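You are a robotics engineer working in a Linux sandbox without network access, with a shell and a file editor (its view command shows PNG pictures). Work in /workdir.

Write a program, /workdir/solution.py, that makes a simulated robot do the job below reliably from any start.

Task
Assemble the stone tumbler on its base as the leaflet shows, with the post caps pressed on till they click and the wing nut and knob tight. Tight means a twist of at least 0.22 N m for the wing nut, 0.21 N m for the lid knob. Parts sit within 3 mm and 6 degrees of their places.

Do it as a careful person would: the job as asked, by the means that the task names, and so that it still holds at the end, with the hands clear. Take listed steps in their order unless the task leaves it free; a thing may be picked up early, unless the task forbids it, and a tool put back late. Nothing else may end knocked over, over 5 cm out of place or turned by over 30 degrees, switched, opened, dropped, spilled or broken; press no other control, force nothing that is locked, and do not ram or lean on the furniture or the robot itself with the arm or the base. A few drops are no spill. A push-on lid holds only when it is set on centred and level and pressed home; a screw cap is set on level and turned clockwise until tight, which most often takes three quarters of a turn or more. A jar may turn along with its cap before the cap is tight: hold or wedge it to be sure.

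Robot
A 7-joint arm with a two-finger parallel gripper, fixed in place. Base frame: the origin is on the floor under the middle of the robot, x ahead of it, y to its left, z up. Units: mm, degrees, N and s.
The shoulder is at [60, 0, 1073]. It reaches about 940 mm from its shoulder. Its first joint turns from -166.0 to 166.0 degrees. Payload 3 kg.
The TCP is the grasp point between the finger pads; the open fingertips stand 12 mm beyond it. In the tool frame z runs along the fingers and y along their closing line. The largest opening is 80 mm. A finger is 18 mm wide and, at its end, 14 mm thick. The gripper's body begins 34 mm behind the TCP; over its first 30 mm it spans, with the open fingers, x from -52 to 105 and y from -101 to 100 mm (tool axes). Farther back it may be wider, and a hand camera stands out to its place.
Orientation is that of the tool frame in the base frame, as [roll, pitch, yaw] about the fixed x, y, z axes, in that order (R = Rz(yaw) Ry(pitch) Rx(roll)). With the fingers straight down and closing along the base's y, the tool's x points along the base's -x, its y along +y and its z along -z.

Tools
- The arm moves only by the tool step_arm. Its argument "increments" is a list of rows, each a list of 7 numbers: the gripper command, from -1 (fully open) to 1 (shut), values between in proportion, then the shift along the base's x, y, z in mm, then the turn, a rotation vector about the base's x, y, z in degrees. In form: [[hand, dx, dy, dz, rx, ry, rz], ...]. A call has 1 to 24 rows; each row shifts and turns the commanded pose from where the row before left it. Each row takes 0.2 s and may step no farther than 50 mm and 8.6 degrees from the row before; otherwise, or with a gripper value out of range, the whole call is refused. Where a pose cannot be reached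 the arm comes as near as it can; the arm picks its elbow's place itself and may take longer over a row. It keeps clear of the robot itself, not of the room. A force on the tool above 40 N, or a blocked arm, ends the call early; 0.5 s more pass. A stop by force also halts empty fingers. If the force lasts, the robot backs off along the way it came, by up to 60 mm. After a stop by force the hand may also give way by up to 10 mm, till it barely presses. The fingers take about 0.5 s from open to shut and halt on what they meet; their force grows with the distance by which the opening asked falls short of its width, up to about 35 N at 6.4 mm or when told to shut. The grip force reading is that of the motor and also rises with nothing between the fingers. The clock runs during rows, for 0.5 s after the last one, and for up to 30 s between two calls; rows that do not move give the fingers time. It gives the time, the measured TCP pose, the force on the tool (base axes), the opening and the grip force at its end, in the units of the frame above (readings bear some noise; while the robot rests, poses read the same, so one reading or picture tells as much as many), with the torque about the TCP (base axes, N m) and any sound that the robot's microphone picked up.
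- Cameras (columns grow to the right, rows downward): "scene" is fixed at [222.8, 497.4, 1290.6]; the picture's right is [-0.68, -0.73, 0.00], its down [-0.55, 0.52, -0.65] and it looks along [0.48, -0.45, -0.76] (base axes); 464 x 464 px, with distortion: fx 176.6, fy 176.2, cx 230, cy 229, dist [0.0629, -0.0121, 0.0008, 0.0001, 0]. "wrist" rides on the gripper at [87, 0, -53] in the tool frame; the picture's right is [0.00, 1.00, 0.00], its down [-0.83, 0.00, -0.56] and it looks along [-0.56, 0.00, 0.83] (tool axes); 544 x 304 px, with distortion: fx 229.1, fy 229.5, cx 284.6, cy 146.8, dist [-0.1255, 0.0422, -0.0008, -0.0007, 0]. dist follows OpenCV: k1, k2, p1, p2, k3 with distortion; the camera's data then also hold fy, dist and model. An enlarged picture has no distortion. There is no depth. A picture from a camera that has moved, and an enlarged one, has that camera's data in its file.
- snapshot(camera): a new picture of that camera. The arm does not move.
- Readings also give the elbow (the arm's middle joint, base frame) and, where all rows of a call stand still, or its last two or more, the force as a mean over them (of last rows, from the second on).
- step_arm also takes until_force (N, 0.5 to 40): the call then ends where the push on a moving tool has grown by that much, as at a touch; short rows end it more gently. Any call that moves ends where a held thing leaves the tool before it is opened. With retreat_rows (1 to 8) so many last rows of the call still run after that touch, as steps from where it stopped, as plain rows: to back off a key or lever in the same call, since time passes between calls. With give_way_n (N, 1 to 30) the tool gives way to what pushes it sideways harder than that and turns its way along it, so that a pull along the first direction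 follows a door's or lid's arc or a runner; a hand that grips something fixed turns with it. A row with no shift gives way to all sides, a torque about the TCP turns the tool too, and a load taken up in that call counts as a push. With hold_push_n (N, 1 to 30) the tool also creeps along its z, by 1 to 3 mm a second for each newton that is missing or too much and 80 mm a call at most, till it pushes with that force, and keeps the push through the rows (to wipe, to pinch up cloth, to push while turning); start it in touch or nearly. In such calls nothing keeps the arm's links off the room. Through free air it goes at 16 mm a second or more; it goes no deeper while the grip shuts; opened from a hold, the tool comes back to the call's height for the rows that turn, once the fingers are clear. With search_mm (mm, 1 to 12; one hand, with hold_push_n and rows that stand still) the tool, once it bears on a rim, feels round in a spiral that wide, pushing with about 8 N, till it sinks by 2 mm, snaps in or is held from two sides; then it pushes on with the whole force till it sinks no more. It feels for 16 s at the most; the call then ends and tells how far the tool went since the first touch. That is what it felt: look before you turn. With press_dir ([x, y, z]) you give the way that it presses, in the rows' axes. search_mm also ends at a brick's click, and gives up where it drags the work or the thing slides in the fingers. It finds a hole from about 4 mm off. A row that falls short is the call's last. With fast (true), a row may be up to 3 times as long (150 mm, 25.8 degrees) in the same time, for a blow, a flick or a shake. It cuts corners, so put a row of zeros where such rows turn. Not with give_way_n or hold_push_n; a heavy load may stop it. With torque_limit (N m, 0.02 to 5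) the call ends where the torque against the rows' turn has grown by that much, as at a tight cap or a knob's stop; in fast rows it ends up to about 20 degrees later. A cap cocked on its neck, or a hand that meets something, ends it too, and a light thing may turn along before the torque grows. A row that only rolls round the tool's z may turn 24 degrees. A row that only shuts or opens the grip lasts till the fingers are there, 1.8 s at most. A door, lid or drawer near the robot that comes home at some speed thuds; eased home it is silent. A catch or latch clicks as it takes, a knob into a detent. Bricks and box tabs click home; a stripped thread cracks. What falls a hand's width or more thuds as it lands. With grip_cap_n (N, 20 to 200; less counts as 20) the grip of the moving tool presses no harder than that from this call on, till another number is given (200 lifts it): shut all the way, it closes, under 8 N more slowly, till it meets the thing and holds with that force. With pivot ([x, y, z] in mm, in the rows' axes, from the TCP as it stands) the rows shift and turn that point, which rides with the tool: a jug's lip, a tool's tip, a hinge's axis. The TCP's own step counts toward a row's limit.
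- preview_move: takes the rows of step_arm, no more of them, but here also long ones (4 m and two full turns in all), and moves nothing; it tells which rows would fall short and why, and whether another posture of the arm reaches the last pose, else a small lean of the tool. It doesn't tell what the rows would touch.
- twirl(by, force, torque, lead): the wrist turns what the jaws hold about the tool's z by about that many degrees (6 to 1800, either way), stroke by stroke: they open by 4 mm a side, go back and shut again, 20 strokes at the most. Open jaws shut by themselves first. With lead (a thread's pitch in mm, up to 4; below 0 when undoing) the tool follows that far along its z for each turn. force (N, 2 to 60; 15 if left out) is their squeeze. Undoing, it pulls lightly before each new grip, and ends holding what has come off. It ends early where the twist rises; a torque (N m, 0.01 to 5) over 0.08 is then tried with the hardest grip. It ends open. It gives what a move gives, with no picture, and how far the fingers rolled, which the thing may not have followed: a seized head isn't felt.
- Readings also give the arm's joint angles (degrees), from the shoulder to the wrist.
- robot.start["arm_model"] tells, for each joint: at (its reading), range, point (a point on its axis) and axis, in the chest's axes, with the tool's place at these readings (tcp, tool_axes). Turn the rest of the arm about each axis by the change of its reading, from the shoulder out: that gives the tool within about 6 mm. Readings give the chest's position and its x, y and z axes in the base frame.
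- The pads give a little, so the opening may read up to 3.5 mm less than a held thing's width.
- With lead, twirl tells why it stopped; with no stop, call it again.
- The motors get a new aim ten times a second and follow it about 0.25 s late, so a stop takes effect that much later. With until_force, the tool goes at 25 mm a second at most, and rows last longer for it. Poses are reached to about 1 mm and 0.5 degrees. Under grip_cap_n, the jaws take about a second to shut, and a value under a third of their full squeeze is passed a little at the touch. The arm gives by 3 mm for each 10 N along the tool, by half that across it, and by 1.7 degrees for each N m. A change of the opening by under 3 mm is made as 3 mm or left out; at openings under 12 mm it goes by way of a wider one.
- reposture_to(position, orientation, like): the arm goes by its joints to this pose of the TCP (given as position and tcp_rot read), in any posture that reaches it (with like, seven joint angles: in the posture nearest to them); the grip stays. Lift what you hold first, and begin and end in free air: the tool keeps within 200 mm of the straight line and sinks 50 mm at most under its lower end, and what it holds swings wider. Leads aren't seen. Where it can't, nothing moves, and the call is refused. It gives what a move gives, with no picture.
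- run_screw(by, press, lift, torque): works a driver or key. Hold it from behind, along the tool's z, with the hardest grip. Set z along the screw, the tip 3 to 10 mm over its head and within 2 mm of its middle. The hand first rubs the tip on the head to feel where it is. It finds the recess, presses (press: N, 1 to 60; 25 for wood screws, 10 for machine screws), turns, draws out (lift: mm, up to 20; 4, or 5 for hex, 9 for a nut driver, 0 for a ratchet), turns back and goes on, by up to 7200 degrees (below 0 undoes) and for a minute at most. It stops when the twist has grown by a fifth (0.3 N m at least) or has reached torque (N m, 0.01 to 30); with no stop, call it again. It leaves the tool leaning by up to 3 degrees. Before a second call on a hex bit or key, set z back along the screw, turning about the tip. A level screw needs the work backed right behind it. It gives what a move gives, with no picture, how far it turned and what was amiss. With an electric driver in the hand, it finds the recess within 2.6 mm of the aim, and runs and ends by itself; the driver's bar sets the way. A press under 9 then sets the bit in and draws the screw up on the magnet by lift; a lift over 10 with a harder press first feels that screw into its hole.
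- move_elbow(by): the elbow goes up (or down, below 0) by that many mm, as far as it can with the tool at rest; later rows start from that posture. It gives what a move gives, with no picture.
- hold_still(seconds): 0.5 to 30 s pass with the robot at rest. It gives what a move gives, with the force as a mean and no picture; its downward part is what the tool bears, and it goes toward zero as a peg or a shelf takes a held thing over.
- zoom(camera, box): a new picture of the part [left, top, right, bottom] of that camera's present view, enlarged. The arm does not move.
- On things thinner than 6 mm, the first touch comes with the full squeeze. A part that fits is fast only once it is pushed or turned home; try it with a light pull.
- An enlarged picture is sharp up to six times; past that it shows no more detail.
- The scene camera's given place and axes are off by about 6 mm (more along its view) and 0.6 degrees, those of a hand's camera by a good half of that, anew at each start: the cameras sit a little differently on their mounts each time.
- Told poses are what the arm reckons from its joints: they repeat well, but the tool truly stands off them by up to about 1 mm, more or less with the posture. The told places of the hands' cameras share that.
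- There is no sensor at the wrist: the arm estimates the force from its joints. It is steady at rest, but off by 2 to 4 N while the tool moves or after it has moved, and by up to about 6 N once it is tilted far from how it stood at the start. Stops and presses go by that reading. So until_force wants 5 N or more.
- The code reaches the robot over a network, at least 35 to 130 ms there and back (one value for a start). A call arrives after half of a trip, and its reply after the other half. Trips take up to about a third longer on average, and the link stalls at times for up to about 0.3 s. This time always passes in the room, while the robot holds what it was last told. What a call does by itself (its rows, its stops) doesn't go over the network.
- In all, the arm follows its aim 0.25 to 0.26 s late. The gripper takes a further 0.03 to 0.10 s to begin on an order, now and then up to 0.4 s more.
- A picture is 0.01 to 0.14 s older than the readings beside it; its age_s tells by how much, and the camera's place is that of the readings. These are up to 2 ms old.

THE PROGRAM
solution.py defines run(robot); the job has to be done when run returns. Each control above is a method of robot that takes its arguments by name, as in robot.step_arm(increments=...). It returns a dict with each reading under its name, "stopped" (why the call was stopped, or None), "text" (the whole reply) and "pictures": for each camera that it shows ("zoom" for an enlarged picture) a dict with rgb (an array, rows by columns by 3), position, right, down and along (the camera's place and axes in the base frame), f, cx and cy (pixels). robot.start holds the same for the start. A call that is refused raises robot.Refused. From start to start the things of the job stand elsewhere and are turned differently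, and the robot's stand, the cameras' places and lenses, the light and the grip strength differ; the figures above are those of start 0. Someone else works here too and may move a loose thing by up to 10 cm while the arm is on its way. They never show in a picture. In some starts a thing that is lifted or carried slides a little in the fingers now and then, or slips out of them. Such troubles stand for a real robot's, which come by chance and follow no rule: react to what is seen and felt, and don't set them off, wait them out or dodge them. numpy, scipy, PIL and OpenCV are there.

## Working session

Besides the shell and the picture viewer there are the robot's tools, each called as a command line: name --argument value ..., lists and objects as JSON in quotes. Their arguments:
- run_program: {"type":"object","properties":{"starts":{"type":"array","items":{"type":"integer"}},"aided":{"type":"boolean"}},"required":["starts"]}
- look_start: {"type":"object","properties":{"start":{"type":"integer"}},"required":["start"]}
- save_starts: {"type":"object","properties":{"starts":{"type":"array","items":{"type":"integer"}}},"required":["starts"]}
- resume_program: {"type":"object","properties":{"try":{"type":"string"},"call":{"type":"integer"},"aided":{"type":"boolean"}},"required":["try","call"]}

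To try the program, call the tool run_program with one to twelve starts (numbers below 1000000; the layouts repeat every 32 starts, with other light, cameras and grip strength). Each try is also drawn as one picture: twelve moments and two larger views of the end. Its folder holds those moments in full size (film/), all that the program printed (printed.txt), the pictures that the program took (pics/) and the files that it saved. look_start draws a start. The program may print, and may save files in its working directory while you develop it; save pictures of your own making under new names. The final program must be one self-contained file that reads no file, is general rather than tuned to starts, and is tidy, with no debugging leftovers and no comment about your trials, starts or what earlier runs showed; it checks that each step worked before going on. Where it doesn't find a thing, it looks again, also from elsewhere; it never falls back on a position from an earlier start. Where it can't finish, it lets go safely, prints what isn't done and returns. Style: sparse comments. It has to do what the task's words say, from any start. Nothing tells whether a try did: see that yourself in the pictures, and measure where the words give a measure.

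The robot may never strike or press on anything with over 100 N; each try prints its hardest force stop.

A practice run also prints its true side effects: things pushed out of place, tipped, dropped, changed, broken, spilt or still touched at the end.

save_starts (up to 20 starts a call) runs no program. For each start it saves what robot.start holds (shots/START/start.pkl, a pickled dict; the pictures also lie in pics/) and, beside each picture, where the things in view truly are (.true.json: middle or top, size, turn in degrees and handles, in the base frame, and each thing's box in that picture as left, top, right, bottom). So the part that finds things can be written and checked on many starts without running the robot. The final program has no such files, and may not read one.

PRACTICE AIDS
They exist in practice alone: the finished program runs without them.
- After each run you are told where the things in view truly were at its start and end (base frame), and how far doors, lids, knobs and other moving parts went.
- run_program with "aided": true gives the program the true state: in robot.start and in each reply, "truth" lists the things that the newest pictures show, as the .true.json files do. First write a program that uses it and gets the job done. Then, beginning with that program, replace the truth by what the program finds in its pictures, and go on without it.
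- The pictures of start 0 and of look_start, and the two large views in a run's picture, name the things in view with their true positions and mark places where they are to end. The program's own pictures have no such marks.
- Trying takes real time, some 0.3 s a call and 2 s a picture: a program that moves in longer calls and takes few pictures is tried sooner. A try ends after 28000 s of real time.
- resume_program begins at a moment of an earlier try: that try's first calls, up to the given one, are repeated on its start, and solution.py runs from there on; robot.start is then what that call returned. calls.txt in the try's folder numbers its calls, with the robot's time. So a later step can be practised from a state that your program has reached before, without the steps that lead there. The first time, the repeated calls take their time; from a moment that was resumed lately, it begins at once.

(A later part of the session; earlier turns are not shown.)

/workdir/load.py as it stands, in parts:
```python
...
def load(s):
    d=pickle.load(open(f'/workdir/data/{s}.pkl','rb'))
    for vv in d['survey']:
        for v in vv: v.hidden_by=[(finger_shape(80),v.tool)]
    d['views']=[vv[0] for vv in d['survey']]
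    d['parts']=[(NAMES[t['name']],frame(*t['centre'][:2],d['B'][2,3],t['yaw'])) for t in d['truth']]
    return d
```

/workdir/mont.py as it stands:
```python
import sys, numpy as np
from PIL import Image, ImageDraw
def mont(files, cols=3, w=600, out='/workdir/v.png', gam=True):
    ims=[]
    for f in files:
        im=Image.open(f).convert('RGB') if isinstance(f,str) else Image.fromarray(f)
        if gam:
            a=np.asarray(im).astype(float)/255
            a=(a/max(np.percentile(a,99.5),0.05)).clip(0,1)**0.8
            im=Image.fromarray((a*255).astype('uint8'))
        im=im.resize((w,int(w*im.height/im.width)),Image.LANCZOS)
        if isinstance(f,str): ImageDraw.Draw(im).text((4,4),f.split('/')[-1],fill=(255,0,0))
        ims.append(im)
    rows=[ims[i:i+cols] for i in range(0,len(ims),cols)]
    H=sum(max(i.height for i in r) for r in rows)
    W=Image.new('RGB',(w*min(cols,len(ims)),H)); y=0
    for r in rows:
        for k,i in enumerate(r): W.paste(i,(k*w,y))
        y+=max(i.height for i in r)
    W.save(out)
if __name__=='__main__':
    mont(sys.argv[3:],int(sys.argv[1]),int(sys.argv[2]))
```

```bash
cd /workdir; cat /tmp/t10.out; cat runs/033_start13/log.txt | cut -c1-220
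```

```text
0 5s 
1 4s 
3 7s MOVE bowl[ 70. 217.]r833 c5->[-106.  379.]
5 5s 
6 5s 
9 5s MOVE cushion[147.  55.]r800 c2->[-133. -188.]
11 8s MOVE bowl[ 71. 208.]r857 c8->[ 44. 269.]
14 5s MOVE knob[-207. -343.]r233 c5->[  -4. -320.]
15 6s MOVE bowl[ 78. 200.]r787 c3->[-66. 399.]
guess [646.01 259.35 730.     0.     0.    93.92] 0.04 0.16
guess [649.55 274.05 730.     0.     0.    -2.31] 0.02 0.37
guess [ 150.82 -357.44  730.      0.      0.     50.31] 0.02 0.17
wrist [649.3  268.05 730.     0.     0.     0.69] 0.38
cal [  5.14  -0.27  -0.13  -0.5    0.19  -0.3  648.7  275.16 729.94   0.09] 2.77 1.07 []
cal [  5.24   0.51  -1.11  -0.45   0.17  -0.29 648.67 275.16 731.05   0.09] 3.16 1.08 [-0.57 -0.54  0.13 -0.26 -0.52 -0.05]
found cap [462.68 103.63   0.09] 0.83
found cap [533.74 228.73   0.09] 0.81
found knob [507.76  46.2    0.09] 0.80
found cap [511.38 136.2    0.09] 0.77
found cap [451.63 -28.89   0.09] 0.75
found spring [549.74 398.76   0.09] 0.65
found cushion [593.97  76.82   0.09] 0.65
found spring [456.08 332.37   0.09] 0.63
found bowl [729.31 514.28   0.09] 0.62
found lid [531.72 578.73   0.09] 0.61
found coupling [456.18 269.87  11.32] 0.59
found washer [495.36 -15.07   0.09] 0.57
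found spacer [569.22 -93.71   0.09] 0.53
found spring [626.61 -17.38   0.09] 0.51
found platform [745.07  10.3   44.09] 0.51
found spring [503.62 306.19   0.09] 0.43
found nut [547.4  287.51  90.09] 0.41
GRASP coupling 0.00 tilt 0.00 coupling@[0 0] 80.00
  sight coupling [-0.14  0.72 -2.24] 0.91 0.77 0.76
   # 0 [([456.0, 270.0, 746.0], 0)]
  sight coupling [-0.13 -0.22  0.55] 0.91 0.67 0.80
   # 1 [([456.0, 270.0, 746.0], 0)]
  crossing [ 0.22 -0.03]
  gap 27.50 [-0.76 -1.19  0.41]
  held [-0.    0.03  0.39 -0.   -0.   -0.  ] 0.84 0.65
   # 2 [([455.0, 270.0, 747.0], 0)]
  held [ 0.    0.08  1.06 -0.    0.    0.  ] 0.85 0.69
   # 3 [([647.0, 276.0, 836.0], 0)]
  slid 0.67
  touch 3.77 [-0.68  0.36  7.52]
  put coupling@[0 0] lift 0.00 at [0.3  0.42 0.77 0.2  0.1  0.33] [-1.68 -0.74  7.12]
  seated [-0.43 -0.14  0.66  0.24] 0.90 0.78
   # 4 [([648.0, 275.0, 796.0], 0)]
GRASP spring 0.70 tilt 0.00 spring@[50 50] 135.80
  sight spring [-0.08  0.09  0.  ] 0.88 0.50 0.76
   # 5 [([626.0, -17.0, 747.0], 0)]
  sight spring [0.3  0.65 0.  ] 0.84 0.38 0.74
   # 6 [([626.0, -17.0, 747.0], 0)]
  crossing [-0.6   0.04]
  gap 18.70 [-0.41 -0.46  0.61]
  held [-0.    0.24  0.37 -0.   -0.    0.  ] 0.66 0.54
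   # 7 [([626.0, -17.0, 747.0], 1)]
  held [ 0.    0.47  0.41 -0.   -0.    0.  ] 0.56 0.44
   # 8 [([698.0, 326.0, 871.0], 1)]
  slid 0.23
  put spring@[50 50] lift 0.00 at [ 0.55  0.56  0.5   0.27 -0.17  0.  ] [-0.59 -1.42  6.33]
  seated [0.65 1.37 0.32 0.  ] 0.83 0.75
   # 9 [([699.0, 326.0, 797.0], 0)]
GRASP spring 0.70 tilt 0.00 spring@[-50 -50] 180.20
  sight spring [-0.17  0.18  0.  ] 0.91 0.57 0.66
   # 10 [([549.0, 399.0, 747.0], 0)]
  sight spring [-0.    0.96  0.  ] 0.86 0.38 0.61
   # 11 [([549.0, 399.0, 747.0], 0)]
  crossing [-0.91  0.06]
  gap 18.70 [ 0.36 -0.13 -1.82]
  held [ 0.    0.25  0.12  0.   -0.   -0.  ] 0.62 0.44
   # 12 [([549.0, 399.0, 747.0], 0)]
  held [ 0.    0.15  1.7  -0.   -0.   -0.  ] 0.63 0.48
   # 13 [([597.0, 225.0, 872.0], 0)]
  slid 1.58
  put spring@[-50 -50] lift 0.00 at [ 0.76  0.73  1.28 -0.02 -0.1  -0.3 ] [-3.15 -3.64  8.59]
  seated [ 0.01  2.57 -2.46 -0.  ] 0.88 0.76
   # 14 [([598.0, 226.0, 797.0], 0)]
GRASP spring 0.70 tilt 0.00 spring@[-50  50] 226.90
  sight spring [0.14 1.92 0.  ] 0.88 0.50 0.71
   # 15 [([456.0, 334.0, 747.0], 0)]
  sight spring [0.01 1.11 0.  ] 0.84 0.40 0.58
   # 16 [([456.0, 334.0, 747.0], 0)]
  crossing [-1.04  0.07]
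  gap 18.70 [-0.94 -2.36 -0.99]
  held [ 0.    0.18 -0.12  0.   -0.   -0.  ] 0.62 0.43
   # 17 [([455.0, 334.0, 747.0], 0)]
  held [ 0.    0.44  0.21 -0.    0.   -0.  ] 0.54 0.38
   # 18 [([598.0, 324.0, 872.0], 0)]
  slid 0.42
  touch 2.80 [-1.  -0.2  2.5]
  put spring@[-50  50] lift 0.00 at [ 0.29 -0.29 -0.2   0.   -0.    0.  ] [-2.1 -1.9  0.4]
  seated [ 0.22  1.85 -2.43 -0.  ] 0.91 0.75
   # 19 [([598.0, 325.0, 797.0], 0)]
GRASP spring 0.70 tilt 0.00 spring@[ 50 -50] 268.70
  sight spring [ 0.37 -0.07 -0.  ] 0.86 0.45 0.80
   # 20 [([504.0, 306.0, 747.0], 0)]
  sight spring [-0.11  0.33  0.  ] 0.83 0.39 0.74
   # 21 [([504.0, 306.0, 747.0], 0)]
  crossing [-0.15  0.01]
  gap 18.40 [-0.71 -1.34 -1.95]
  held [ 0.    0.37  0.33  0.   -0.   -0.  ] 0.80 0.58
   # 22 [([504.0, 307.0, 747.0], 0)]
  held [ 0.    0.56  0.02 -0.   -0.   -0.  ] 0.73 0.49
   # 23 [([697.0, 225.0, 872.0], 0)]
  slid 0.36
  put spring@[ 50 -50] lift 0.00 at [ 0.53  0.51  0.1   0.   -0.    0.  ] [-1.69 -1.33  5.92]
  seated [ 0.65  1.09 -0.56  0.  ] 0.86 0.69
   # 24 [([699.0, 226.0, 797.0], 0)]
GRASP nut 6.74 tilt 0.00 nut@[-198.  147.] TABLE 307.50
  sight nut [1.01 0.11 0.72] 0.78 0.45 0.71
   # 25 [([547.0, 288.0, 739.0], 0)]
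  sight nut [-0.11 -0.15  0.06] 0.77 0.59 0.75
   # 26 [([547.0, 288.0, 739.0], 0)]
  crossing [-0.15  0.01]
  gap 42.80 [-1.05 -0.88 -1.54]
  held [-0.    0.11  0.64 -0.    0.   -0.  ] 0.69 0.61
   # 27 [([547.0, 288.0, 740.0], 1)]
  held [ 0.    0.12  0.62 -0.    0.    0.  ] 0.68 0.64
   # 28 [([449.0, 421.0, 762.0], 1)]
  slid 0.03
  touch 2.90 [-1.51 -2.55  8.73]
  put nut@[-198.  147.] TABLE lift 0.00 at [-0.04 -0.14 -0.1  -0.4   0.1   0.38] [-2.61 -5.15  7.63]
GRASP platform 0.00 tilt 0.00 platform@[0 0] 340.80
  sight platform [ 0.7  -0.24  0.13] 0.61 0.97 0.64
   # 29 [([745.0, 11.0, 794.0], 0)]
  sight platform [-0.2  -0.01 -0.05] 0.66 0.98 0.68
   # 30 [([745.0, 11.0, 794.0], 0)]
  crossing [ 0.19 -0.01]
  gap 5.40 [-1.91 -1.29 -0.98]
  held [-0.33  0.26  0.57 -0.14 -0.43 -0.02] 0.57 0.62
   # 31 [([745.0, 11.0, 795.0], 0)]
  held [-0.1  -0.76  1.56  0.33 -0.   -0.16] 0.43 0.50
   # 32 [([648.0, 275.0, 920.0], 1)]
  slid 1.15
  touch 2.41 [-0.5 -1.2  1.3]
  put platform@[0 0] lift 0.00 at [-0.17 -1.32 -0.59 -0.31 -0.05 -0.02] [-1.5 -2.9 -2.6]
  seated [-0.09 -0.73  1.21 -0.35] 0.53 0.56
   # 33 [([649.0, 275.0, 878.0], 0)]
GRASP cap 2.26 tilt 20.00 cap@[-50 -50] 383.10
  sight cap [-0.8  -0.66  0.  ] 0.84 0.95 0.85
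   # 34 [([533.0, 228.0, 740.0], 0)]
  sight cap [ 0.27  0.55 -0.  ] 0.92 0.42 0.67
   # 35 [([533.0, 228.0, 740.0], 0)]
  crossing [-0.52  0.03]
  gap 17.00 [-0.61 -1.44  1.46]
  held [-0.    0.25  0.7  -0.   -0.    0.  ] 0.52 0.46
   # 36 [([532.0, 228.0, 740.0], 0)]
  held [-0.    0.14  1.1  -0.   -0.    0.  ] 0.63 0.44
   # 37 [([598.0, 226.0, 866.0], 0)]
  slid 0.41
  touch 4.80 [-0.3 -1.6  2.6]
  put cap@[-50 -50] lift 0.00 at [-0.33  0.1   1.81  0.62 -0.   -0.03] [ 0.5 -3.3  1.4]
  press 838.34 [ 0.1  -3.33  3.66] 
  press 838.24 [-0.72 -3.59  5.92] 
   ! 232 step_arm None snap [596.8, 224.0, 837.2] []
  press 837.34 [-2.49 -3.92  8.63] snap
  seated [-0.04  0.51  0.12 -0.  ] 0.98 0.90
   # 38 [([598.0, 225.0, 829.0], 0)]
GRASP cap 0.70 tilt 0.00 cap@[50 50] 427.20
  sight cap [ 0.12 -1.53  0.  ] 0.93 0.98 0.92
   # 39 [([462.0, 102.0, 740.0], 0)]
  sight cap [-0.26  0.83 -0.  ] 0.97 0.86 0.72
   # 40 [([462.0, 102.0, 740.0], 0)]
  crossing [-0.53  0.03]
  gap 17.30 [-1.51 -2.37 -0.76]
  held [-0.    0.07 -0.34  0.    0.    0.  ] 0.68 0.40
   # 41 [([461.0, 103.0, 740.0], 0)]
  held [ 0.    0.12 -0.34  0.    0.    0.  ] 0.65 0.47
   # 42 [([698.0, 325.0, 865.0], 0)]
  slid 0.06
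  touch 5.30 [0.7 0.7 4. ]
  put cap@[50 50] lift 0.00 at [ 0.66  0.31  2.3  -0.09  0.05  0.1 ] [ 0.6 -2.2  2.1]
  press 838.80 [-0.01 -1.91  4.14] 
  press 838.70 [ 0.   -1.94  5.86] 
  press 838.70 [ 1.02 -1.8   7.02] 
   ! 263 step_arm None snap [698.3, 324.5, 837.5] []
  press 837.50 [-1.62 -2.37 10.11] snap
  seated [-0.28  0.4   0.61 -0.  ] 0.94 0.89
   # 43 [([698.0, 325.0, 829.0], 0)]
GRASP cap 0.70 tilt 0.00 cap@[-50  50] 476.80
  sight cap [-0.23 -1.16  0.  ] 0.89 0.94 0.85
   # 44 [([511.0, 136.0, 740.0], 0)]
  sight cap [ 0.31  1.21 -0.  ] 0.97 0.87 0.73
   # 45 [([511.0, 136.0, 740.0], 0)]
  crossing [-1.16  0.07]
  gap 16.70 [ 0.05 -1.03 -1.77]
  held [-0.    0.22  0.25 -0.    0.    0.  ] 0.55 0.39
   # 46 [([510.0, 136.0, 740.0], 1)]
  held [-0.    0.22  0.24  0.    0.    0.  ] 0.43 0.40
   # 47 [([597.0, 326.0, 864.0], 1)]
  slid 0.01
  touch 5.10 [ 0.5 -0.2  1.7]
  put cap@[-50  50] lift 0.00 at [ 0.53 -0.34  2.1   0.14  0.04  0.2 ] [ 0.  -2.   0.6]
  press 838.40 [ 0.27 -3.25  3.45] 
  press 838.30 [-0.39 -3.79  5.69] 
  press 838.20 [-1.03 -4.26  7.7 ] 
   ! 294 step_arm None snap [598.3, 323.7, 837.1] []
  press 837.10 [-2.62 -6.06 10.36] snap
  seated [ 0.13  0.66  0.37 -0.  ] 0.96 0.92
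   # 48 [([598.0, 325.0, 829.0], 0)]
GRASP cap 0.71 tilt 0.00 cap@[ 50 -50] 526.50
  sight cap [-0.73 -1.36  0.  ] 0.86 0.92 0.79
   # 49 [([451.0, -29.0, 740.0], 0)]
  sight cap [ 6.15 -1.53 -0.  ] 0.01 0.10 0.08
   # 50 
PRINT Setback: the cap is not where it was seen.
found cap [471.54  31.14   0.09] 0.73
found bowl [729.31 514.28   0.09] 0.68
found lid [531.72 578.73   0.09] 0.64
found knob [507.77  44.95   0.09] 0.59
found cushion [593.97  77.32   0.09] 0.52
found washer [495.36 -15.07   0.09] 0.52
found nut [450.95 421.11 120.09] 0.48
found spacer [569.22 -92.46   0.09] 0.35
straighten [ 262.09 -112.89  158.1 ]
GRASP cap 1.40 tilt 0.00 cap@[ 50 -50] 607.50
  sight cap [ 0.21 -0.16  0.  ] 0.93 0.98 0.92
   # 51 [([471.0, 31.0, 740.0], 0)]
  sight cap [-0.39  0.92 -0.  ] 0.92 0.92 0.78
   # 52 [([471.0, 31.0, 740.0], 0)]
  crossing [-0.39  0.02]
  gap 17.00 [-1.71 -2.04  1.13]
  held [ 0.    0.02  0.31 -0.   -0.    0.  ] 0.63 0.39
   # 53 [([470.0, 32.0, 740.0], 0)]
  held [-0.    0.16  0.09  0.    0.   -0.  ] 0.50 0.38
   # 54 [([698.0, 224.0, 864.0], 0)]
  slid 0.27
  touch 4.50 [0.9 0.1 1.5]
  put cap@[ 50 -50] lift 0.00 at [ 0.4 -0.4  1.5 -0.  -0.  -0.2] [-0.1 -2.5  1.5]
  press 837.50 [-0.69 -2.69  4.42] 
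  press 837.50 [-2.15 -3.18  6.59] 
  press 837.40 [-3.86 -3.79 10.2 ] 
   ! 354 step_arm None snap [698.6, 224.8, 836.5] []
  press 836.50 [-5.47 -4.77 11.32] snap
  seated [-0.24  0.41  0.57 -0.  ] 0.98 0.91
   # 55 [([698.0, 225.0, 829.0], 0)]
GRASP cushion 1.99 tilt 0.00 cushion@[0 0] 651.60
  sight cushion [ 0.74  1.22 -0.  ] 0.83 0.91 0.62
   # 56 [([594.0, 78.0, 735.0], 0)]
  sight cushion [0.26 0.24 0.  ] 0.80 0.84 0.77
   # 57 [([594.0, 78.0, 735.0], 0)]
  crossing [-0.35  0.02]
  gap 49.30 [-1.59 -2.66 -0.78]
  held [ 0.   -0.38  1.08 -0.    0.    0.  ] 0.56 0.30
   # 58 [([594.0, 78.0, 735.0], 0)]
  held [ 0.    0.32  1.27 -0.   -0.   -0.  ] 0.36 0.27
   # 59 [([649.0, 276.0, 970.0], 0)]
  slid 0.73
  put cushion@[0 0] lift 79.67 at [ 0.44  0.11 79.49  0.   -0.   -0.  ] [-1.41 -1.85  0.53]
  seated [0.88 0.29 0.5  0.  ] 0.88 0.71
   # 60 [([649.0, 275.0, 824.0], 0)]
GRASP bowl 2.61 tilt 40.00 bowl@[0 0] 694.50
  rod [0.26 0.71] 0.52 0.39
   # 61 
  rod [0.07 0.83] 0.54 0.43
   # 62 
  rod at [0.22 0.68]
  sight bowl [-0.71 -1.67 -0.  ] 0.63 0.81 0.58
   # 63 [([729.0, 512.0, 767.0], 0)]
  sight bowl [-0.73  0.48 -0.  ] 0.58 0.83 0.60
   # 64 [([729.0, 512.0, 767.0], 0)]
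  crossing [-0.7   1.66]
  gap 5.40 [-0.2  -1.73  0.76]
  held [ 0.02  0.87  0.58  0.3  -0.    0.05] 0.50 0.55
   # 65 [([728.0, 510.0, 768.0], 0)]
  held [-0.02  0.7   0.01  0.91 -0.21  0.05] 0.61 0.61
   # 66 [([649.0, 268.0, 1005.0], 4)]
  slid 1.42
  touch 3.30 [1.5 0.5 4.4]
  put bowl@[0 0] lift 0.00 at [-0.23 -0.04  0.68  0.32 -0.07  0.26] [ 0.  -1.6  4.2]
  seated [-0.08 -2.58  0.65  0.  ] 0.61 0.57
   # 67 [([648.0, 273.0, 866.0], 0)]
GRASP spacer 0.73 tilt 0.00 spacer@[0 0] 755.30
  rod [-1.43 -0.76] 0.52 0.29
   # 68 
  rod [-0.97 -0.3 ] 0.51 0.34
   # 69 
  rod at [-1.48 -0.67]
  sight spacer [-1.08  0.8  -0.  ] 0.72 0.80 0.60
   # 70 [([568.0, -92.0, 735.0], 0)]
  sight spacer [ 0.08  0.39 -0.  ] 0.74 0.85 0.71
   # 71 [([568.0, -92.0, 735.0], 0)]
  crossing [-0.24  0.01]
  gap 27.20 [-1.15 -2.63  1.57]
  held [ 0.    0.17  0.85  0.   -0.   -0.  ] 0.77 0.80
   # 72 [([568.0, -92.0, 735.0], 1)]
   ! 434 step_arm stopped in row 4: the held thing left the tool; the commanded pose is now the measured one  [566.9, -92.2, 821.8] []
PRINT Setback: the arm stopped on its way: stopped in row 4: the held thing left the tool; the commanded pose is now the measured one.
found knob [506.51  46.19   0.09] 0.75
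found washer [495.36 -15.07   0.09] 0.73
found lid [531.72 578.73   0.09] 0.60
found spacer [569.26 -91.38   0.09] 0.50
found nut [449.87 420.48 120.09] 0.47
GRASP spacer 0.73 tilt 0.00 spacer@[0 0] 833.20
  rod [-0.2  -1.37] 0.43 0.28
   # 73 
  rod [-0.15 -0.74] 0.55 0.31
   # 74 
  rod at [-0.2  -1.36]
  sight spacer [-0.01  1.63 -0.  ] 0.72 0.80 0.59
   # 75 [([567.0, -90.0, 735.0], 0)]
  sight spacer [ 0.16  0.47 -0.  ] 0.73 0.78 0.71
   # 76 [([567.0, -90.0, 735.0], 0)]
  crossing [-0.34  0.02]
  gap 27.20 [-1.25 -0.74 -0.88]
  held [ 0.    0.1   0.97  0.   -0.   -0.  ] 0.80 0.78
   # 77 [([567.0, -90.0, 735.0], 1)]
  held [ 0.    0.1   0.96  0.    0.   -0.  ] 0.69 0.73
   # 78 [([648.0, 274.0, 970.0], 1)]
  slid 0.01
  put spacer@[0 0] lift 29.11 at [ 0.14  0.01 29.    0.   -0.   -0.1 ] [-1.36 -2.62 -0.21]
  seated [-1.23  0.86  1.   -0.  ] 0.74 0.57
   # 79 [([647.0, 275.0, 874.0], 0)]
GRASP nut 1.04 tilt 0.00 nut@[0 0] 896.80
  rod [-3.74 -2.07] 0.50 0.36
   # 80 
  rod [-1.54 -0.26] 0.54 0.28
   # 81 
  rod at [-1.27 -0.81]
  sight nut [-0.1   0.61  0.52] 0.83 0.66 0.77
   # 82 [([450.0, 421.0, 739.0], 0)]
  sight nut [ 0.86 -0.11 -0.04] 0.78 0.27 0.73
   # 83 [([450.0, 421.0, 739.0], 0)]
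  crossing [-0.76  0.05]
  gap 17.30 [-1.61 -1.19 -0.59]
  held [0.   0.09 1.3  0.   0.   0.  ] 0.44 0.45
   # 84 [([449.0, 421.0, 740.0], 0)]
  held [0.   0.11 1.3  0.   0.   0.  ] 0.39 0.42
   # 85 [([645.0, 275.0, 975.0], 0)]
  slid 0.01
  put nut@[0 0] lift 13.58 at [ 0.45 -0.11 13.6   0.    0.    0.08] [-1.14 -2.53  0.97]
  seated [ 0.21 -0.71 -0.35 -1.92] 0.42 0.43
   # 86 [([648.0, 274.0, 894.0], 0)]
  rod [-0.5 -0.5] 0.53 0.34
   # 87 
  rod [-0.28 -1.27] 0.44 0.29
   # 88 
  rod at [-0.56 -1.25]
  nut 156.61 113.26 0.61 0.44
   # 89 [([648.0, 274.0, 894.0], 0)]
  stroke 0 -0.03 973.60
  nut 156.54 -63.51 0.61 0.45
   # 90 [([648.0, 274.0, 893.0], 0)]
  stroke 1 -0.03 994.40
  nut 157.47 -62.42 0.56 0.30
   # 91 [([648.0, 275.0, 893.0], 0)]
  stroke 2 0.01 1014.90
  nut 156.50 -65.15 0.62 0.43
   # 92 [([648.0, 275.0, 893.0], 0)]
  stroke 3 -0.01 1035.50
  nut 156.46 -65.80 0.61 0.39
   # 93 [([648.0, 274.0, 892.0], 0)]
  stroke 4 0.02 1055.70
  nut 155.98 -63.62 0.63 0.43
   # 94 [([648.0, 275.0, 892.0], 0)]
  stroke 5 0.00 1076.00
  nut 155.44 -63.85 0.56 0.32
   # 95 [([648.0, 275.0, 891.0], 0)]
  stroke 6 -0.00 1096.50
  nut 154.72 -63.74 0.58 0.33
   # 96 [([648.0, 275.0, 891.0], 0)]
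  stroke 7 -0.02 1116.80
  nut 154.69 -64.30 0.63 0.41
   # 97 [([648.0, 275.0, 890.0], 0)]
  stroke 8 -0.03 1137.20
  nut 154.33 -62.69 0.63 0.42
   # 98 [([648.0, 275.0, 890.0], 0)]
  stroke 9 -0.02 1157.40
  nut 153.76 -63.30 0.64 0.42
   # 99 [([648.0, 275.0, 889.0], 0)]
  stroke 10 0.00 1177.50
  nut 153.57 -62.70 0.61 0.36
   # 100 [([648.0, 275.0, 889.0], 0)]
  stroke 11 0.06 1197.80
  nut 153.02 -59.30 0.60 0.37
   # 101 [([648.0, 275.0, 888.0], 0)]
  creep 9.56 0.37 [-2.49 16.69 -2.1 ]
  creep -0.44 0.34 [ 5.07 16.79 -3.8 ]
  creep -10.44 0.38 [ 7.84 17.82 -5.84]
  creep -20.44 0.39 [ 9.85 16.69 -0.61]
   ! 661 step_arm stopped in row 1: the held thing left the tool; the commanded pose is now the measured one pop [669.8, 273.8, 898.3] []
  stroke 12 0.04 1223.20
  nut 153.51 16.28 0.61 0.42
   # 102 [([647.0, 274.0, 888.0], 0)]
  creep 146.17 0.41 [-11.99 -15.44   5.02]
  creep 141.17 0.49 [-14.69 -17.46   2.65]
  creep 136.17 0.55 [-16.91 -18.07   2.75]
  creep 131.17 0.09 [-3.2  -1.97 -0.57]
  creep 121.17 0.07 [-1.76 -3.15 -0.28]
  creep 111.17 0.05 [-1.63 -2.3   0.23]
  creep 101.17 0.07 [-2.26 -3.3  -1.95]
  creep 91.17 0.03 [-1.15 -1.35 -0.52]
  creep 81.17 0.03 [-1.53 -2.27  0.46]
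  creep 71.17 0.10 [-3.53  1.83  3.29]
  creep 61.17 0.13 [-3.29  5.15  1.92]
  creep 51.17 0.10 [ 0.18  7.78 -0.92]
  creep 41.17 0.12 [ 5.05 13.66 -1.27]
  creep 31.17 0.23 [ 8.12 21.09 -2.47]
  creep 21.17 0.24 [11.79 19.69 -4.41]
  creep 11.17 0.30 [15.32 19.31 -6.54]
  creep 1.17 0.25 [20.71 15.81 -4.  ]
   ! 688 step_arm None pop [674.2, 279.4, 899.9] []
  creep -8.83 0.31 [17.81 14.96 -2.38]
  creep -18.83 0.47 [23.19 17.79 -2.38]
  creep -23.83 0.48 [24.78 16.33 -2.58]
  creep -28.83 0.55 [27.25 16.92 -5.05]
  creep -33.83 0.57 [26.92 15.45 -1.33]
  stroke 13 0.57 1275.50
GRASP lid 0.08 tilt 0.00 lid@[0 0] 1280.20
   ! 695 step_arm None pop, pop [672.5, 285.4, 976.9] []
  rod [-0.86 -0.98] 0.42 0.26
   # 103 
  rod [-0.52  0.27] 0.53 0.27
   # 104 
  rod at [-0.69 -0.97]
  sight lid [-0.71  0.94 -0.  ] 0.91 1.00 0.85
   # 105 [([531.0, 579.0, 744.0], 0)]
  sight lid [ 0.12 -0.47 -0.  ] 0.86 0.97 0.83
   # 106 [([531.0, 579.0, 744.0], 0)]
  crossing [ 0.47 -0.03]
  gap 34.70 [-2.11 -2.32  0.29]
  held [ 0.02 -0.02  0.13  0.09 -0.37  0.  ] 0.83 0.77
   # 107 [([531.0, 579.0, 744.0], 0)]
  held [ 0.12 -0.12  0.16  0.42 -0.14 -0.01] 0.80 0.72
   # 108 [([647.0, 274.0, 978.0], 0)]
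  slid 0.04
  touch 2.70 [-1.9  2.3  1.4]
  put lid@[0 0] lift 0.00 at [ 0.04  0.69 -0.3   0.05 -0.3  -0.  ] [-1.6 -1.6  0.8]
  seated [-0.67  0.45 -0.65 -0.  ] 0.79 0.75
   # 109 [([647.0, 274.0, 912.0], 0)]
GRASP washer 0.00 tilt 0.00 washer@[0 0] 1329.80
  rod [-0.42 -0.29] 0.58 0.45
   # 110 
  rod [-1.33  0.  ] 0.51 0.34
   # 111 
  rod at [-0.48  0.1 ]
  sight washer [-0.13  0.31 -0.  ] 0.82 0.94 0.61
   # 112 [([495.0, -14.0, 735.0], 0)]
  sight washer [ 0.08  1.06 -0.  ] 0.86 0.96 0.73
   # 113 [([495.0, -14.0, 735.0], 0)]
  crossing [-0.67  0.04]
  gap 23.10 [-0.97 -2.49 -0.87]
  held [ 0.    0.29  1.23  0.    0.   -0.  ] 0.69 0.78
   # 114 [([494.0, -14.0, 735.0], 0)]
  held [ 0.    0.3   1.17  0.    0.   -0.  ] 0.63 0.69
   # 115 [([649.0, 277.0, 970.0], 0)]
  slid 0.06
  touch 18.60 [-0.3  0.7  0.5]
  put washer@[0 0] lift 0.00 at [-0.09 -0.33  0.    0.06 -0.08 -0.  ] [-2.35 -2.34  5.66]
  seated [-0.46 -0.11  1.29  0.  ] 0.82 0.79
   # 116 [([648.0, 275.0, 931.0], 0)]
GRASP knob 0.00 tilt 0.00 knob@[0 0] 1385.40
  rod [0.22 0.24] 0.33 0.26
   # 117 
  rod [-1.41  0.51] 0.35 0.27
   # 118 
  rod at [-0.74 -0.41]
  sight knob [-0.52 -0.7   0.  ] 0.89 0.67 0.73
   # 119 [([507.0, 46.0, 739.0], 0)]
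  sight knob [-0.91 -0.09 -0.  ] 0.92 0.49 0.56
   # 120 [([507.0, 46.0, 739.0], 0)]
  crossing [ 0.67 -0.04]
  gap 31.30 [-0.58 -3.35  0.72]
  held [-0.    0.1  -0.13  0.    0.    0.  ] 0.74 0.46
   # 121 [([506.0, 47.0, 739.0], 0)]
  held [ 0.    0.18 -0.29 -0.   -0.   -0.  ] 0.56 0.47
   # 122 [([648.0, 276.0, 974.0], 0)]
  slid 0.18
  put knob@[0 0] lift 0.00 at [-0.4   0.48  0.1   0.    0.    0.  ] [-4.81 -3.49  5.03]
  twirl 1030.00 [648.05 274.9  952.09]
   ! 783 twirl the twist at the wrist rose to the torque asked for  [648.7, 275.6, 950.5] []
  twirl 441.00 [649.36 275.67 950.51]
  seated [ 1.74  2.07 -6.32  0.  ] 0.93 0.61
   # 123 [([648.0, 275.0, 945.0], 0)]
PRINT The tumbler is assembled.
real 1749 {'zoom': [135, 81.19999999999993], 'step_arm': [624, 1372.0000000000007], 'snapshot': [25, 14.399999999999999], 'reposture_to': [1, 1.9], 'twirl': [2, 177.1]}
```

View /workdir/runs/033_start13/film.png

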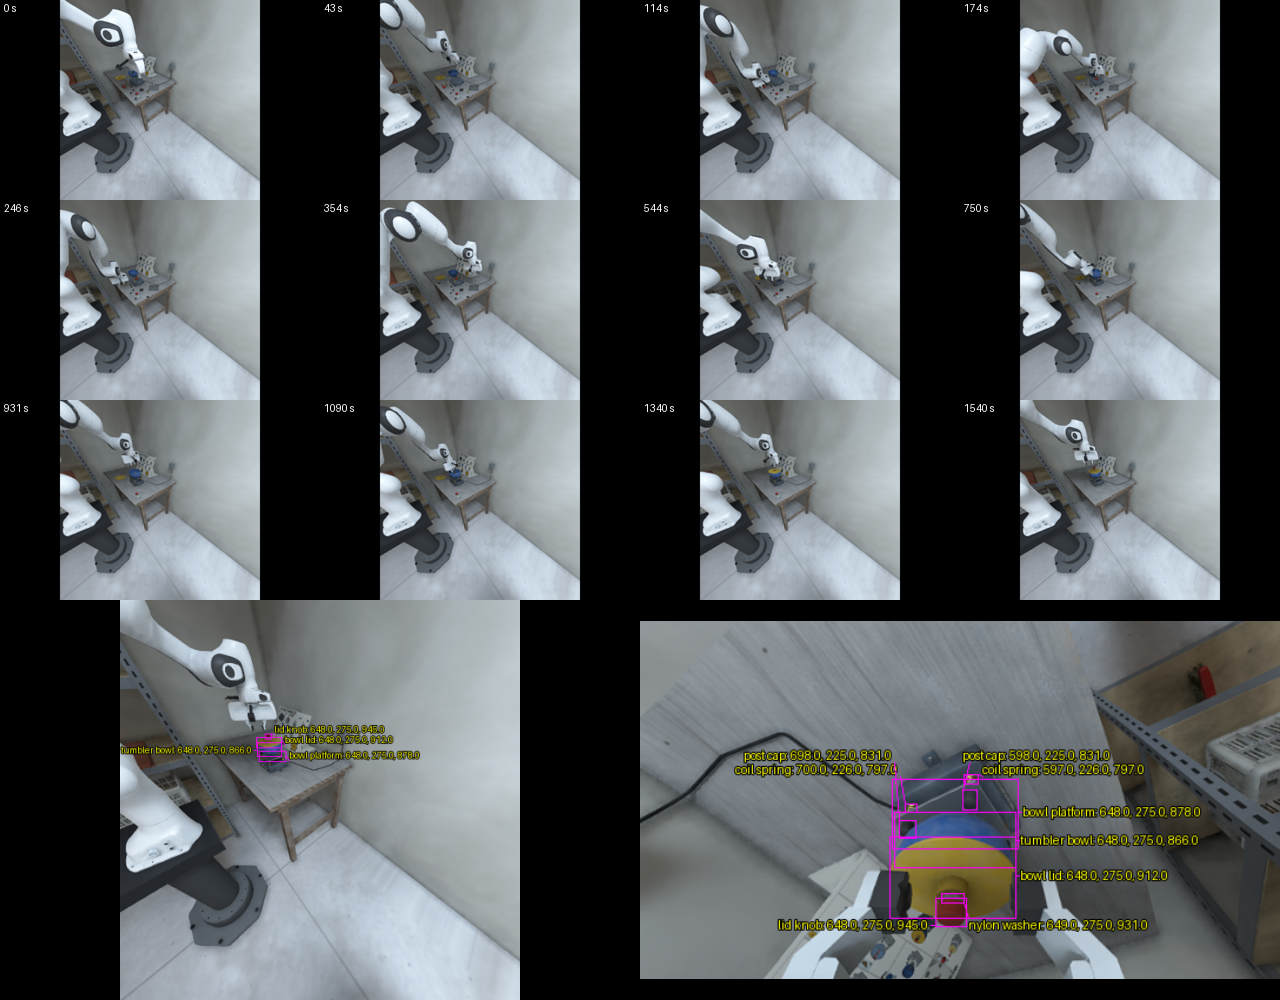

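```bash
cd /workdir && python3 - <<'E'
import pickle,core,sys,numpy as np
K=pickle.load(open('runs/033_start13/kept.pkl','rb'))
for i in [89,90,99,100,101,102,103,104]:
    k=K[i]; print(i,k['tag'],[(t['name'][:9],t['centre'],t.get('yaw'),t.get('tilt')) for t in k['truth'] if np.hypot(t['centre'][0]-648,t['centre'][1]-275)<90])
E
sed -n 645,700p runs/033_start13/calls.txt | cut -c1-200; cd runs/033_start13; python3 ../../mont.py 2 640 d100* d101* d102* d103*; ls ../../v.png v.png; grep -n "pop" ../0[0-3]*/log.txt ../0[0-3]*/printed.txt | head
```

```text
89 nut [('drive cou', [648.0, 275.0, 796.0], 90.0, 0), ('coil spri', [598.0, 325.0, 797.0], -7.0, 0), ('coil spri', [598.0, 226.0, 797.0], 72.0, 0), ('coil spri', [699.0, 326.0, 797.0], 89.0, 0), ('bowl plat', [648.0, 274.0, 878.0], 0.0, 0), ('bowl cush', [648.0, 274.0, 824.0], 101.0, 0), ('tumbler b', [647.0, 274.0, 866.0], 68.0, 0), ('steel spa', [647.0, 275.0, 874.0], 55.0, 0), ('post cap', [598.0, 225.0, 829.0], -123.0, 0), ('post cap', [698.0, 325.0, 829.0], 121.0, 0), ('post cap', [598.0, 325.0, 829.0], 12.0, 0), ('wing nut', [648.0, 274.0, 894.0], -67.0, 0)]
90 nut [('drive cou', [648.0, 275.0, 796.0], 90.0, 0), ('coil spri', [598.0, 325.0, 797.0], -7.0, 0), ('coil spri', [598.0, 226.0, 797.0], 72.0, 0), ('coil spri', [699.0, 326.0, 797.0], 89.0, 0), ('bowl plat', [648.0, 274.0, 878.0], -1.0, 0), ('bowl cush', [648.0, 274.0, 824.0], 100.0, 0), ('tumbler b', [647.0, 274.0, 866.0], 68.0, 0), ('steel spa', [647.0, 275.0, 874.0], 54.0, 0), ('post cap', [598.0, 225.0, 829.0], -123.0, 0), ('post cap', [698.0, 325.0, 829.0], 121.0, 0), ('post cap', [598.0, 325.0, 829.0], 12.0, 0), ('wing nut', [648.0, 274.0, 893.0], 117.0, 0)]
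99 nut [('drive cou', [648.0, 275.0, 796.0], 90.0, 0), ('coil spri', [598.0, 325.0, 797.0], -7.0, 0), ('coil spri', [598.0, 225.0, 797.0], 72.0, 0), ('coil spri', [699.0, 326.0, 797.0], 89.0, 0), ('bowl plat', [648.0, 275.0, 878.0], -1.0, 0), ('bowl cush', [648.0, 275.0, 824.0], 100.0, 0), ('tumbler b', [647.0, 274.0, 866.0], 67.0, 0), ('steel spa', [647.0, 275.0, 874.0], 54.0, 0), ('post cap', [598.0, 225.0, 829.0], -123.0, 0), ('post cap', [698.0, 325.0, 829.0], 121.0, 0), ('post cap', [598.0, 325.0, 829.0], 12.0, 0), ('wing nut', [648.0, 275.0, 889.0], -63.0, 0)]
100 nut [('drive cou', [648.0, 275.0, 796.0], 90.0, 0), ('coil spri', [598.0, 325.0, 797.0], -7.0, 0), ('coil spri', [598.0, 225.0, 797.0], 72.0, 0), ('coil spri', [699.0, 326.0, 797.0], 89.0, 0), ('bowl plat', [648.0, 275.0, 878.0], -1.0, 0), ('bowl cush', [648.0, 275.0, 824.0], 100.0, 0), ('tumbler b', [647.0, 274.0, 866.0], 67.0, 0), ('steel spa', [647.0, 275.0, 874.0], 54.0, 0), ('post cap', [598.0, 225.0, 829.0], -123.0, 0), ('post cap', [698.0, 325.0, 829.0], 121.0, 0), ('post cap', [598.0, 325.0, 829.0], 12.0, 0), ('wing nut', [648.0, 275.0, 889.0], 117.0, 0)]
101 nut [('drive cou', [648.0, 275.0, 796.0], 90.0, 0), ('coil spri', [598.0, 325.0, 797.0], -7.0, 0), ('coil spri', [598.0, 225.0, 797.0], 72.0, 0), ('coil spri', [699.0, 326.0, 797.0], 89.0, 0), ('bowl plat', [648.0, 275.0, 878.0], -1.0, 0), ('bowl cush', [648.0, 275.0, 824.0], 100.0, 0), ('tumbler b', [647.0, 274.0, 866.0], 67.0, 0), ('steel spa', [647.0, 275.0, 874.0], 54.0, 0), ('post cap', [598.0, 225.0, 829.0], -123.0, 0), ('post cap', [698.0, 325.0, 829.0], 121.0, 0), ('post cap', [598.0, 325.0, 829.0], 12.0, 0), ('wing nut', [648.0, 275.0, 888.0], -60.0, 0)]
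102 nut [('drive cou', [648.0, 275.0, 796.0], 90.0, 0), ('coil spri', [598.0, 325.0, 797.0], -7.0, 0), ('coil spri', [597.0, 225.0, 797.0], 72.0, 0), ('coil spri', [699.0, 326.0, 797.0], 89.0, 0), ('bowl plat', [647.0, 274.0, 878.0], 0.0, 0), ('bowl cush', [647.0, 274.0, 824.0], 100.0, 0), ('tumbler b', [646.0, 273.0, 866.0], 67.0, 0), ('steel spa', [646.0, 274.0, 874.0], 52.0, 0), ('post cap', [598.0, 225.0, 829.0], -123.0, 0), ('post cap', [698.0, 325.0, 831.0], 121.0, 0), ('post cap', [598.0, 325.0, 830.0], 12.0, 0), ('wing nut', [647.0, 274.0, 888.0], -164.0, 0)]
103 rod [('drive cou', [648.0, 275.0, 796.0], 90.0, 0), ('coil spri', [598.0, 325.0, 797.0], -7.0, 0), ('coil spri', [597.0, 226.0, 797.0], 72.0, 0), ('coil spri', [699.0, 326.0, 797.0], 89.0, 0), ('bowl plat', [648.0, 275.0, 878.0], 0.0, 0), ('bowl cush', [648.0, 275.0, 824.0], 96.0, 0), ('tumbler b', [647.0, 274.0, 866.0], 61.0, 0), ('steel spa', [647.0, 275.0, 874.0], 40.0, 0), ('post cap', [598.0, 225.0, 831.0], -123.0, 0), ('post cap', [698.0, 325.0, 831.0], 121.0, 0), ('post cap', [598.0, 325.0, 831.0], 12.0, 0), ('wing nut', [648.0, 275.0, 888.0], 139.0, 0)]
104 rod [('drive cou', [648.0, 275.0, 796.0], 90.0, 0), ('coil spri', [598.0, 325.0, 797.0], -7.0, 0), ('coil spri', [597.0, 226.0, 797.0], 72.0, 0), ('coil spri', [699.0, 326.0, 797.0], 89.0, 0), ('bowl plat', [648.0, 275.0, 878.0], 0.0, 0), ('bowl cush', [648.0, 275.0, 824.0], 96.0, 0), ('tumbler b', [647.0, 274.0, 866.0], 61.0, 0), ('steel spa', [647.0, 275.0, 874.0], 40.0, 0), ('post cap', [598.0, 225.0, 831.0], -123.0, 0), ('post cap', [698.0, 325.0, 831.0], 121.0, 0), ('post cap', [598.0, 325.0, 831.0], 12.0, 0), ('wing nut', [648.0, 275.0, 888.0], 139.0, 0)]
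645 1191.6 s step_arm
646 1197.0 s step_arm
647 1197.8 s step_arm
648 1198.8 s step_arm
649 1200.3 s step_arm
650 1205.7 s step_arm
651 1207.1 s step_arm
652 1207.2 s zoom
653 1208.6 s step_arm
654 1210.6 s step_arm
655 1212.1 s step_arm
656 1215.6 s step_arm
657 1217.2 s step_arm
658 1218.8 s step_arm
659 1220.5 s step_arm
660 1222.1 s step_arm
661 1223.2 s step_arm
662 1225.2 s step_arm
663 1226.6 s step_arm
664 1232.1 s step_arm
665 1233.5 s step_arm
666 1233.6 s zoom
667 1235.0 s step_arm
668 1237.0 s step_arm
669 1238.5 s step_arm
670 1240.5 s step_arm
671 1242.6 s step_arm
672 1244.0 s step_arm
673 1245.5 s step_arm
674 1246.9 s step_arm
675 1248.5 s step_arm
676 1250.1 s step_arm
677 1251.7 s step_arm
678 1253.4 s step_arm
679 1255.0 s step_arm
680 1256.6 s step_arm
681 1258.2 s step_arm
682 1259.9 s step_arm
683 1261.5 s step_arm
684 1263.1 s step_arm
685 1264.7 s step_arm
686 1266.4 s step_arm
687 1268.0 s step_arm
688 1269.6 s step_arm
689 1271.2 s step_arm
690 1272.7 s step_arm
691 1274.1 s step_arm
692 1275.5 s step_arm
693 1277.5 s step_arm
694 1280.2 s step_arm
695 1281.9 s step_arm
696 1284.2 s step_arm
697 1284.3 s zoom
698 1285.4 s step_arm
699 1290.0 s step_arm
700 1290.2 s zoom
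../../v.png
../033_start13/log.txt:373:   ! 661 step_arm stopped in row 1: the held thing left the tool; the commanded pose is now the measured one pop [669.8, 273.8, 898.3] []
../033_start13/log.txt:394:   ! 688 step_arm None pop [674.2, 279.4, 899.9] []
../033_start13/log.txt:402:   ! 695 step_arm None pop, pop [672.5, 285.4, 976.9] []ls: cannot access 'v.png': No such file or directory
```

View /workdir/v.png

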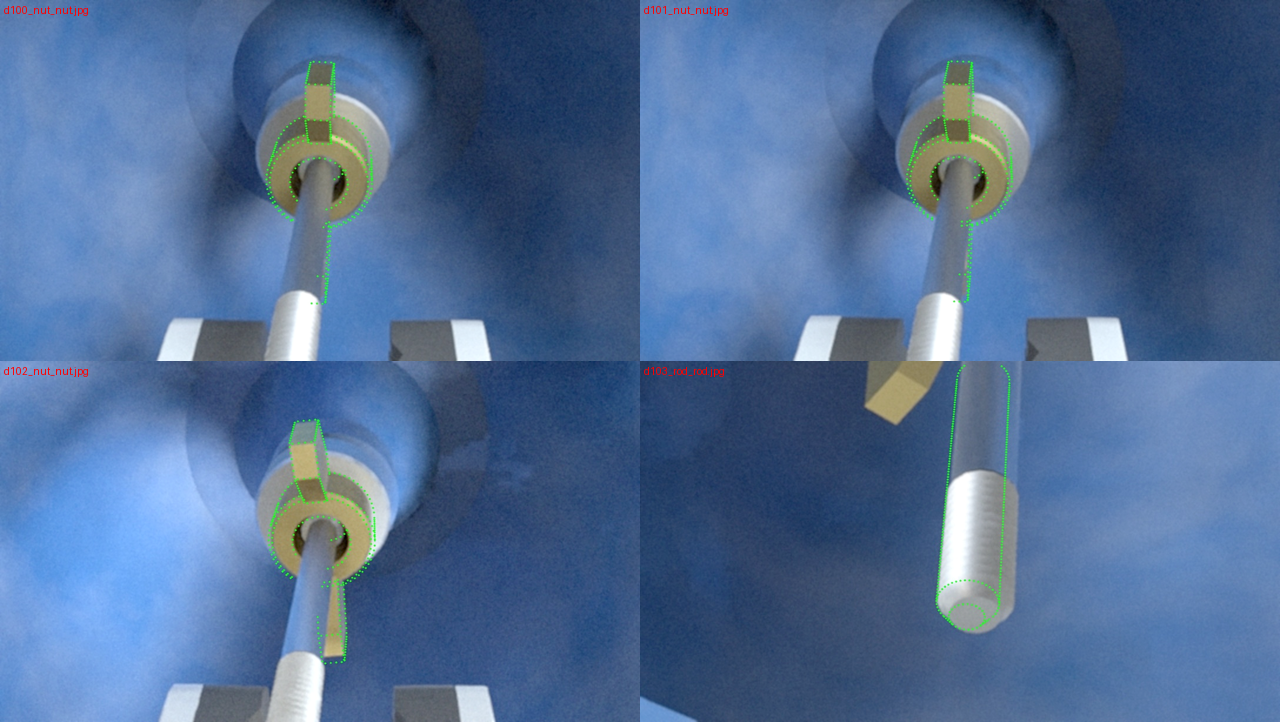

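```bash
cd /workdir && grep -n -A12 "stroke 1[0-9]" runs/031_start5/log.txt | cut -c1-160 | tail -50; ls runs; cat runs/033_start13/calls.txt | sed -n 1,3p; ls runs/033_start13 | grep -v '^d[0-9]'
```

```text
002_start0
003_start0
004_start0
005_start0
006_start0
007_start0
008_start0
009_start0
010_start0
011_start0
012_start0
013_start0
014_start0
015_start0
016_start0
017_start0
018_start0
019_start0
020_start0
021_start0
022_start0
023_start0
024_start0
025_start0
025_start1
026_start11
026_start14
026_start15
026_start3
026_start5
026_start6
026_start9
027_start5
028_start5
029_start5
030_start0
030_start1
030_start13
030_start9
031_start13
031_start5
032_start5
033_start13
1 0.9 s zoom
2 1.5 s zoom
3 2.0 s zoom
calls.txt
film
film.png
kept.pkl
log.txt
pics
printed.txt
solution.py
```

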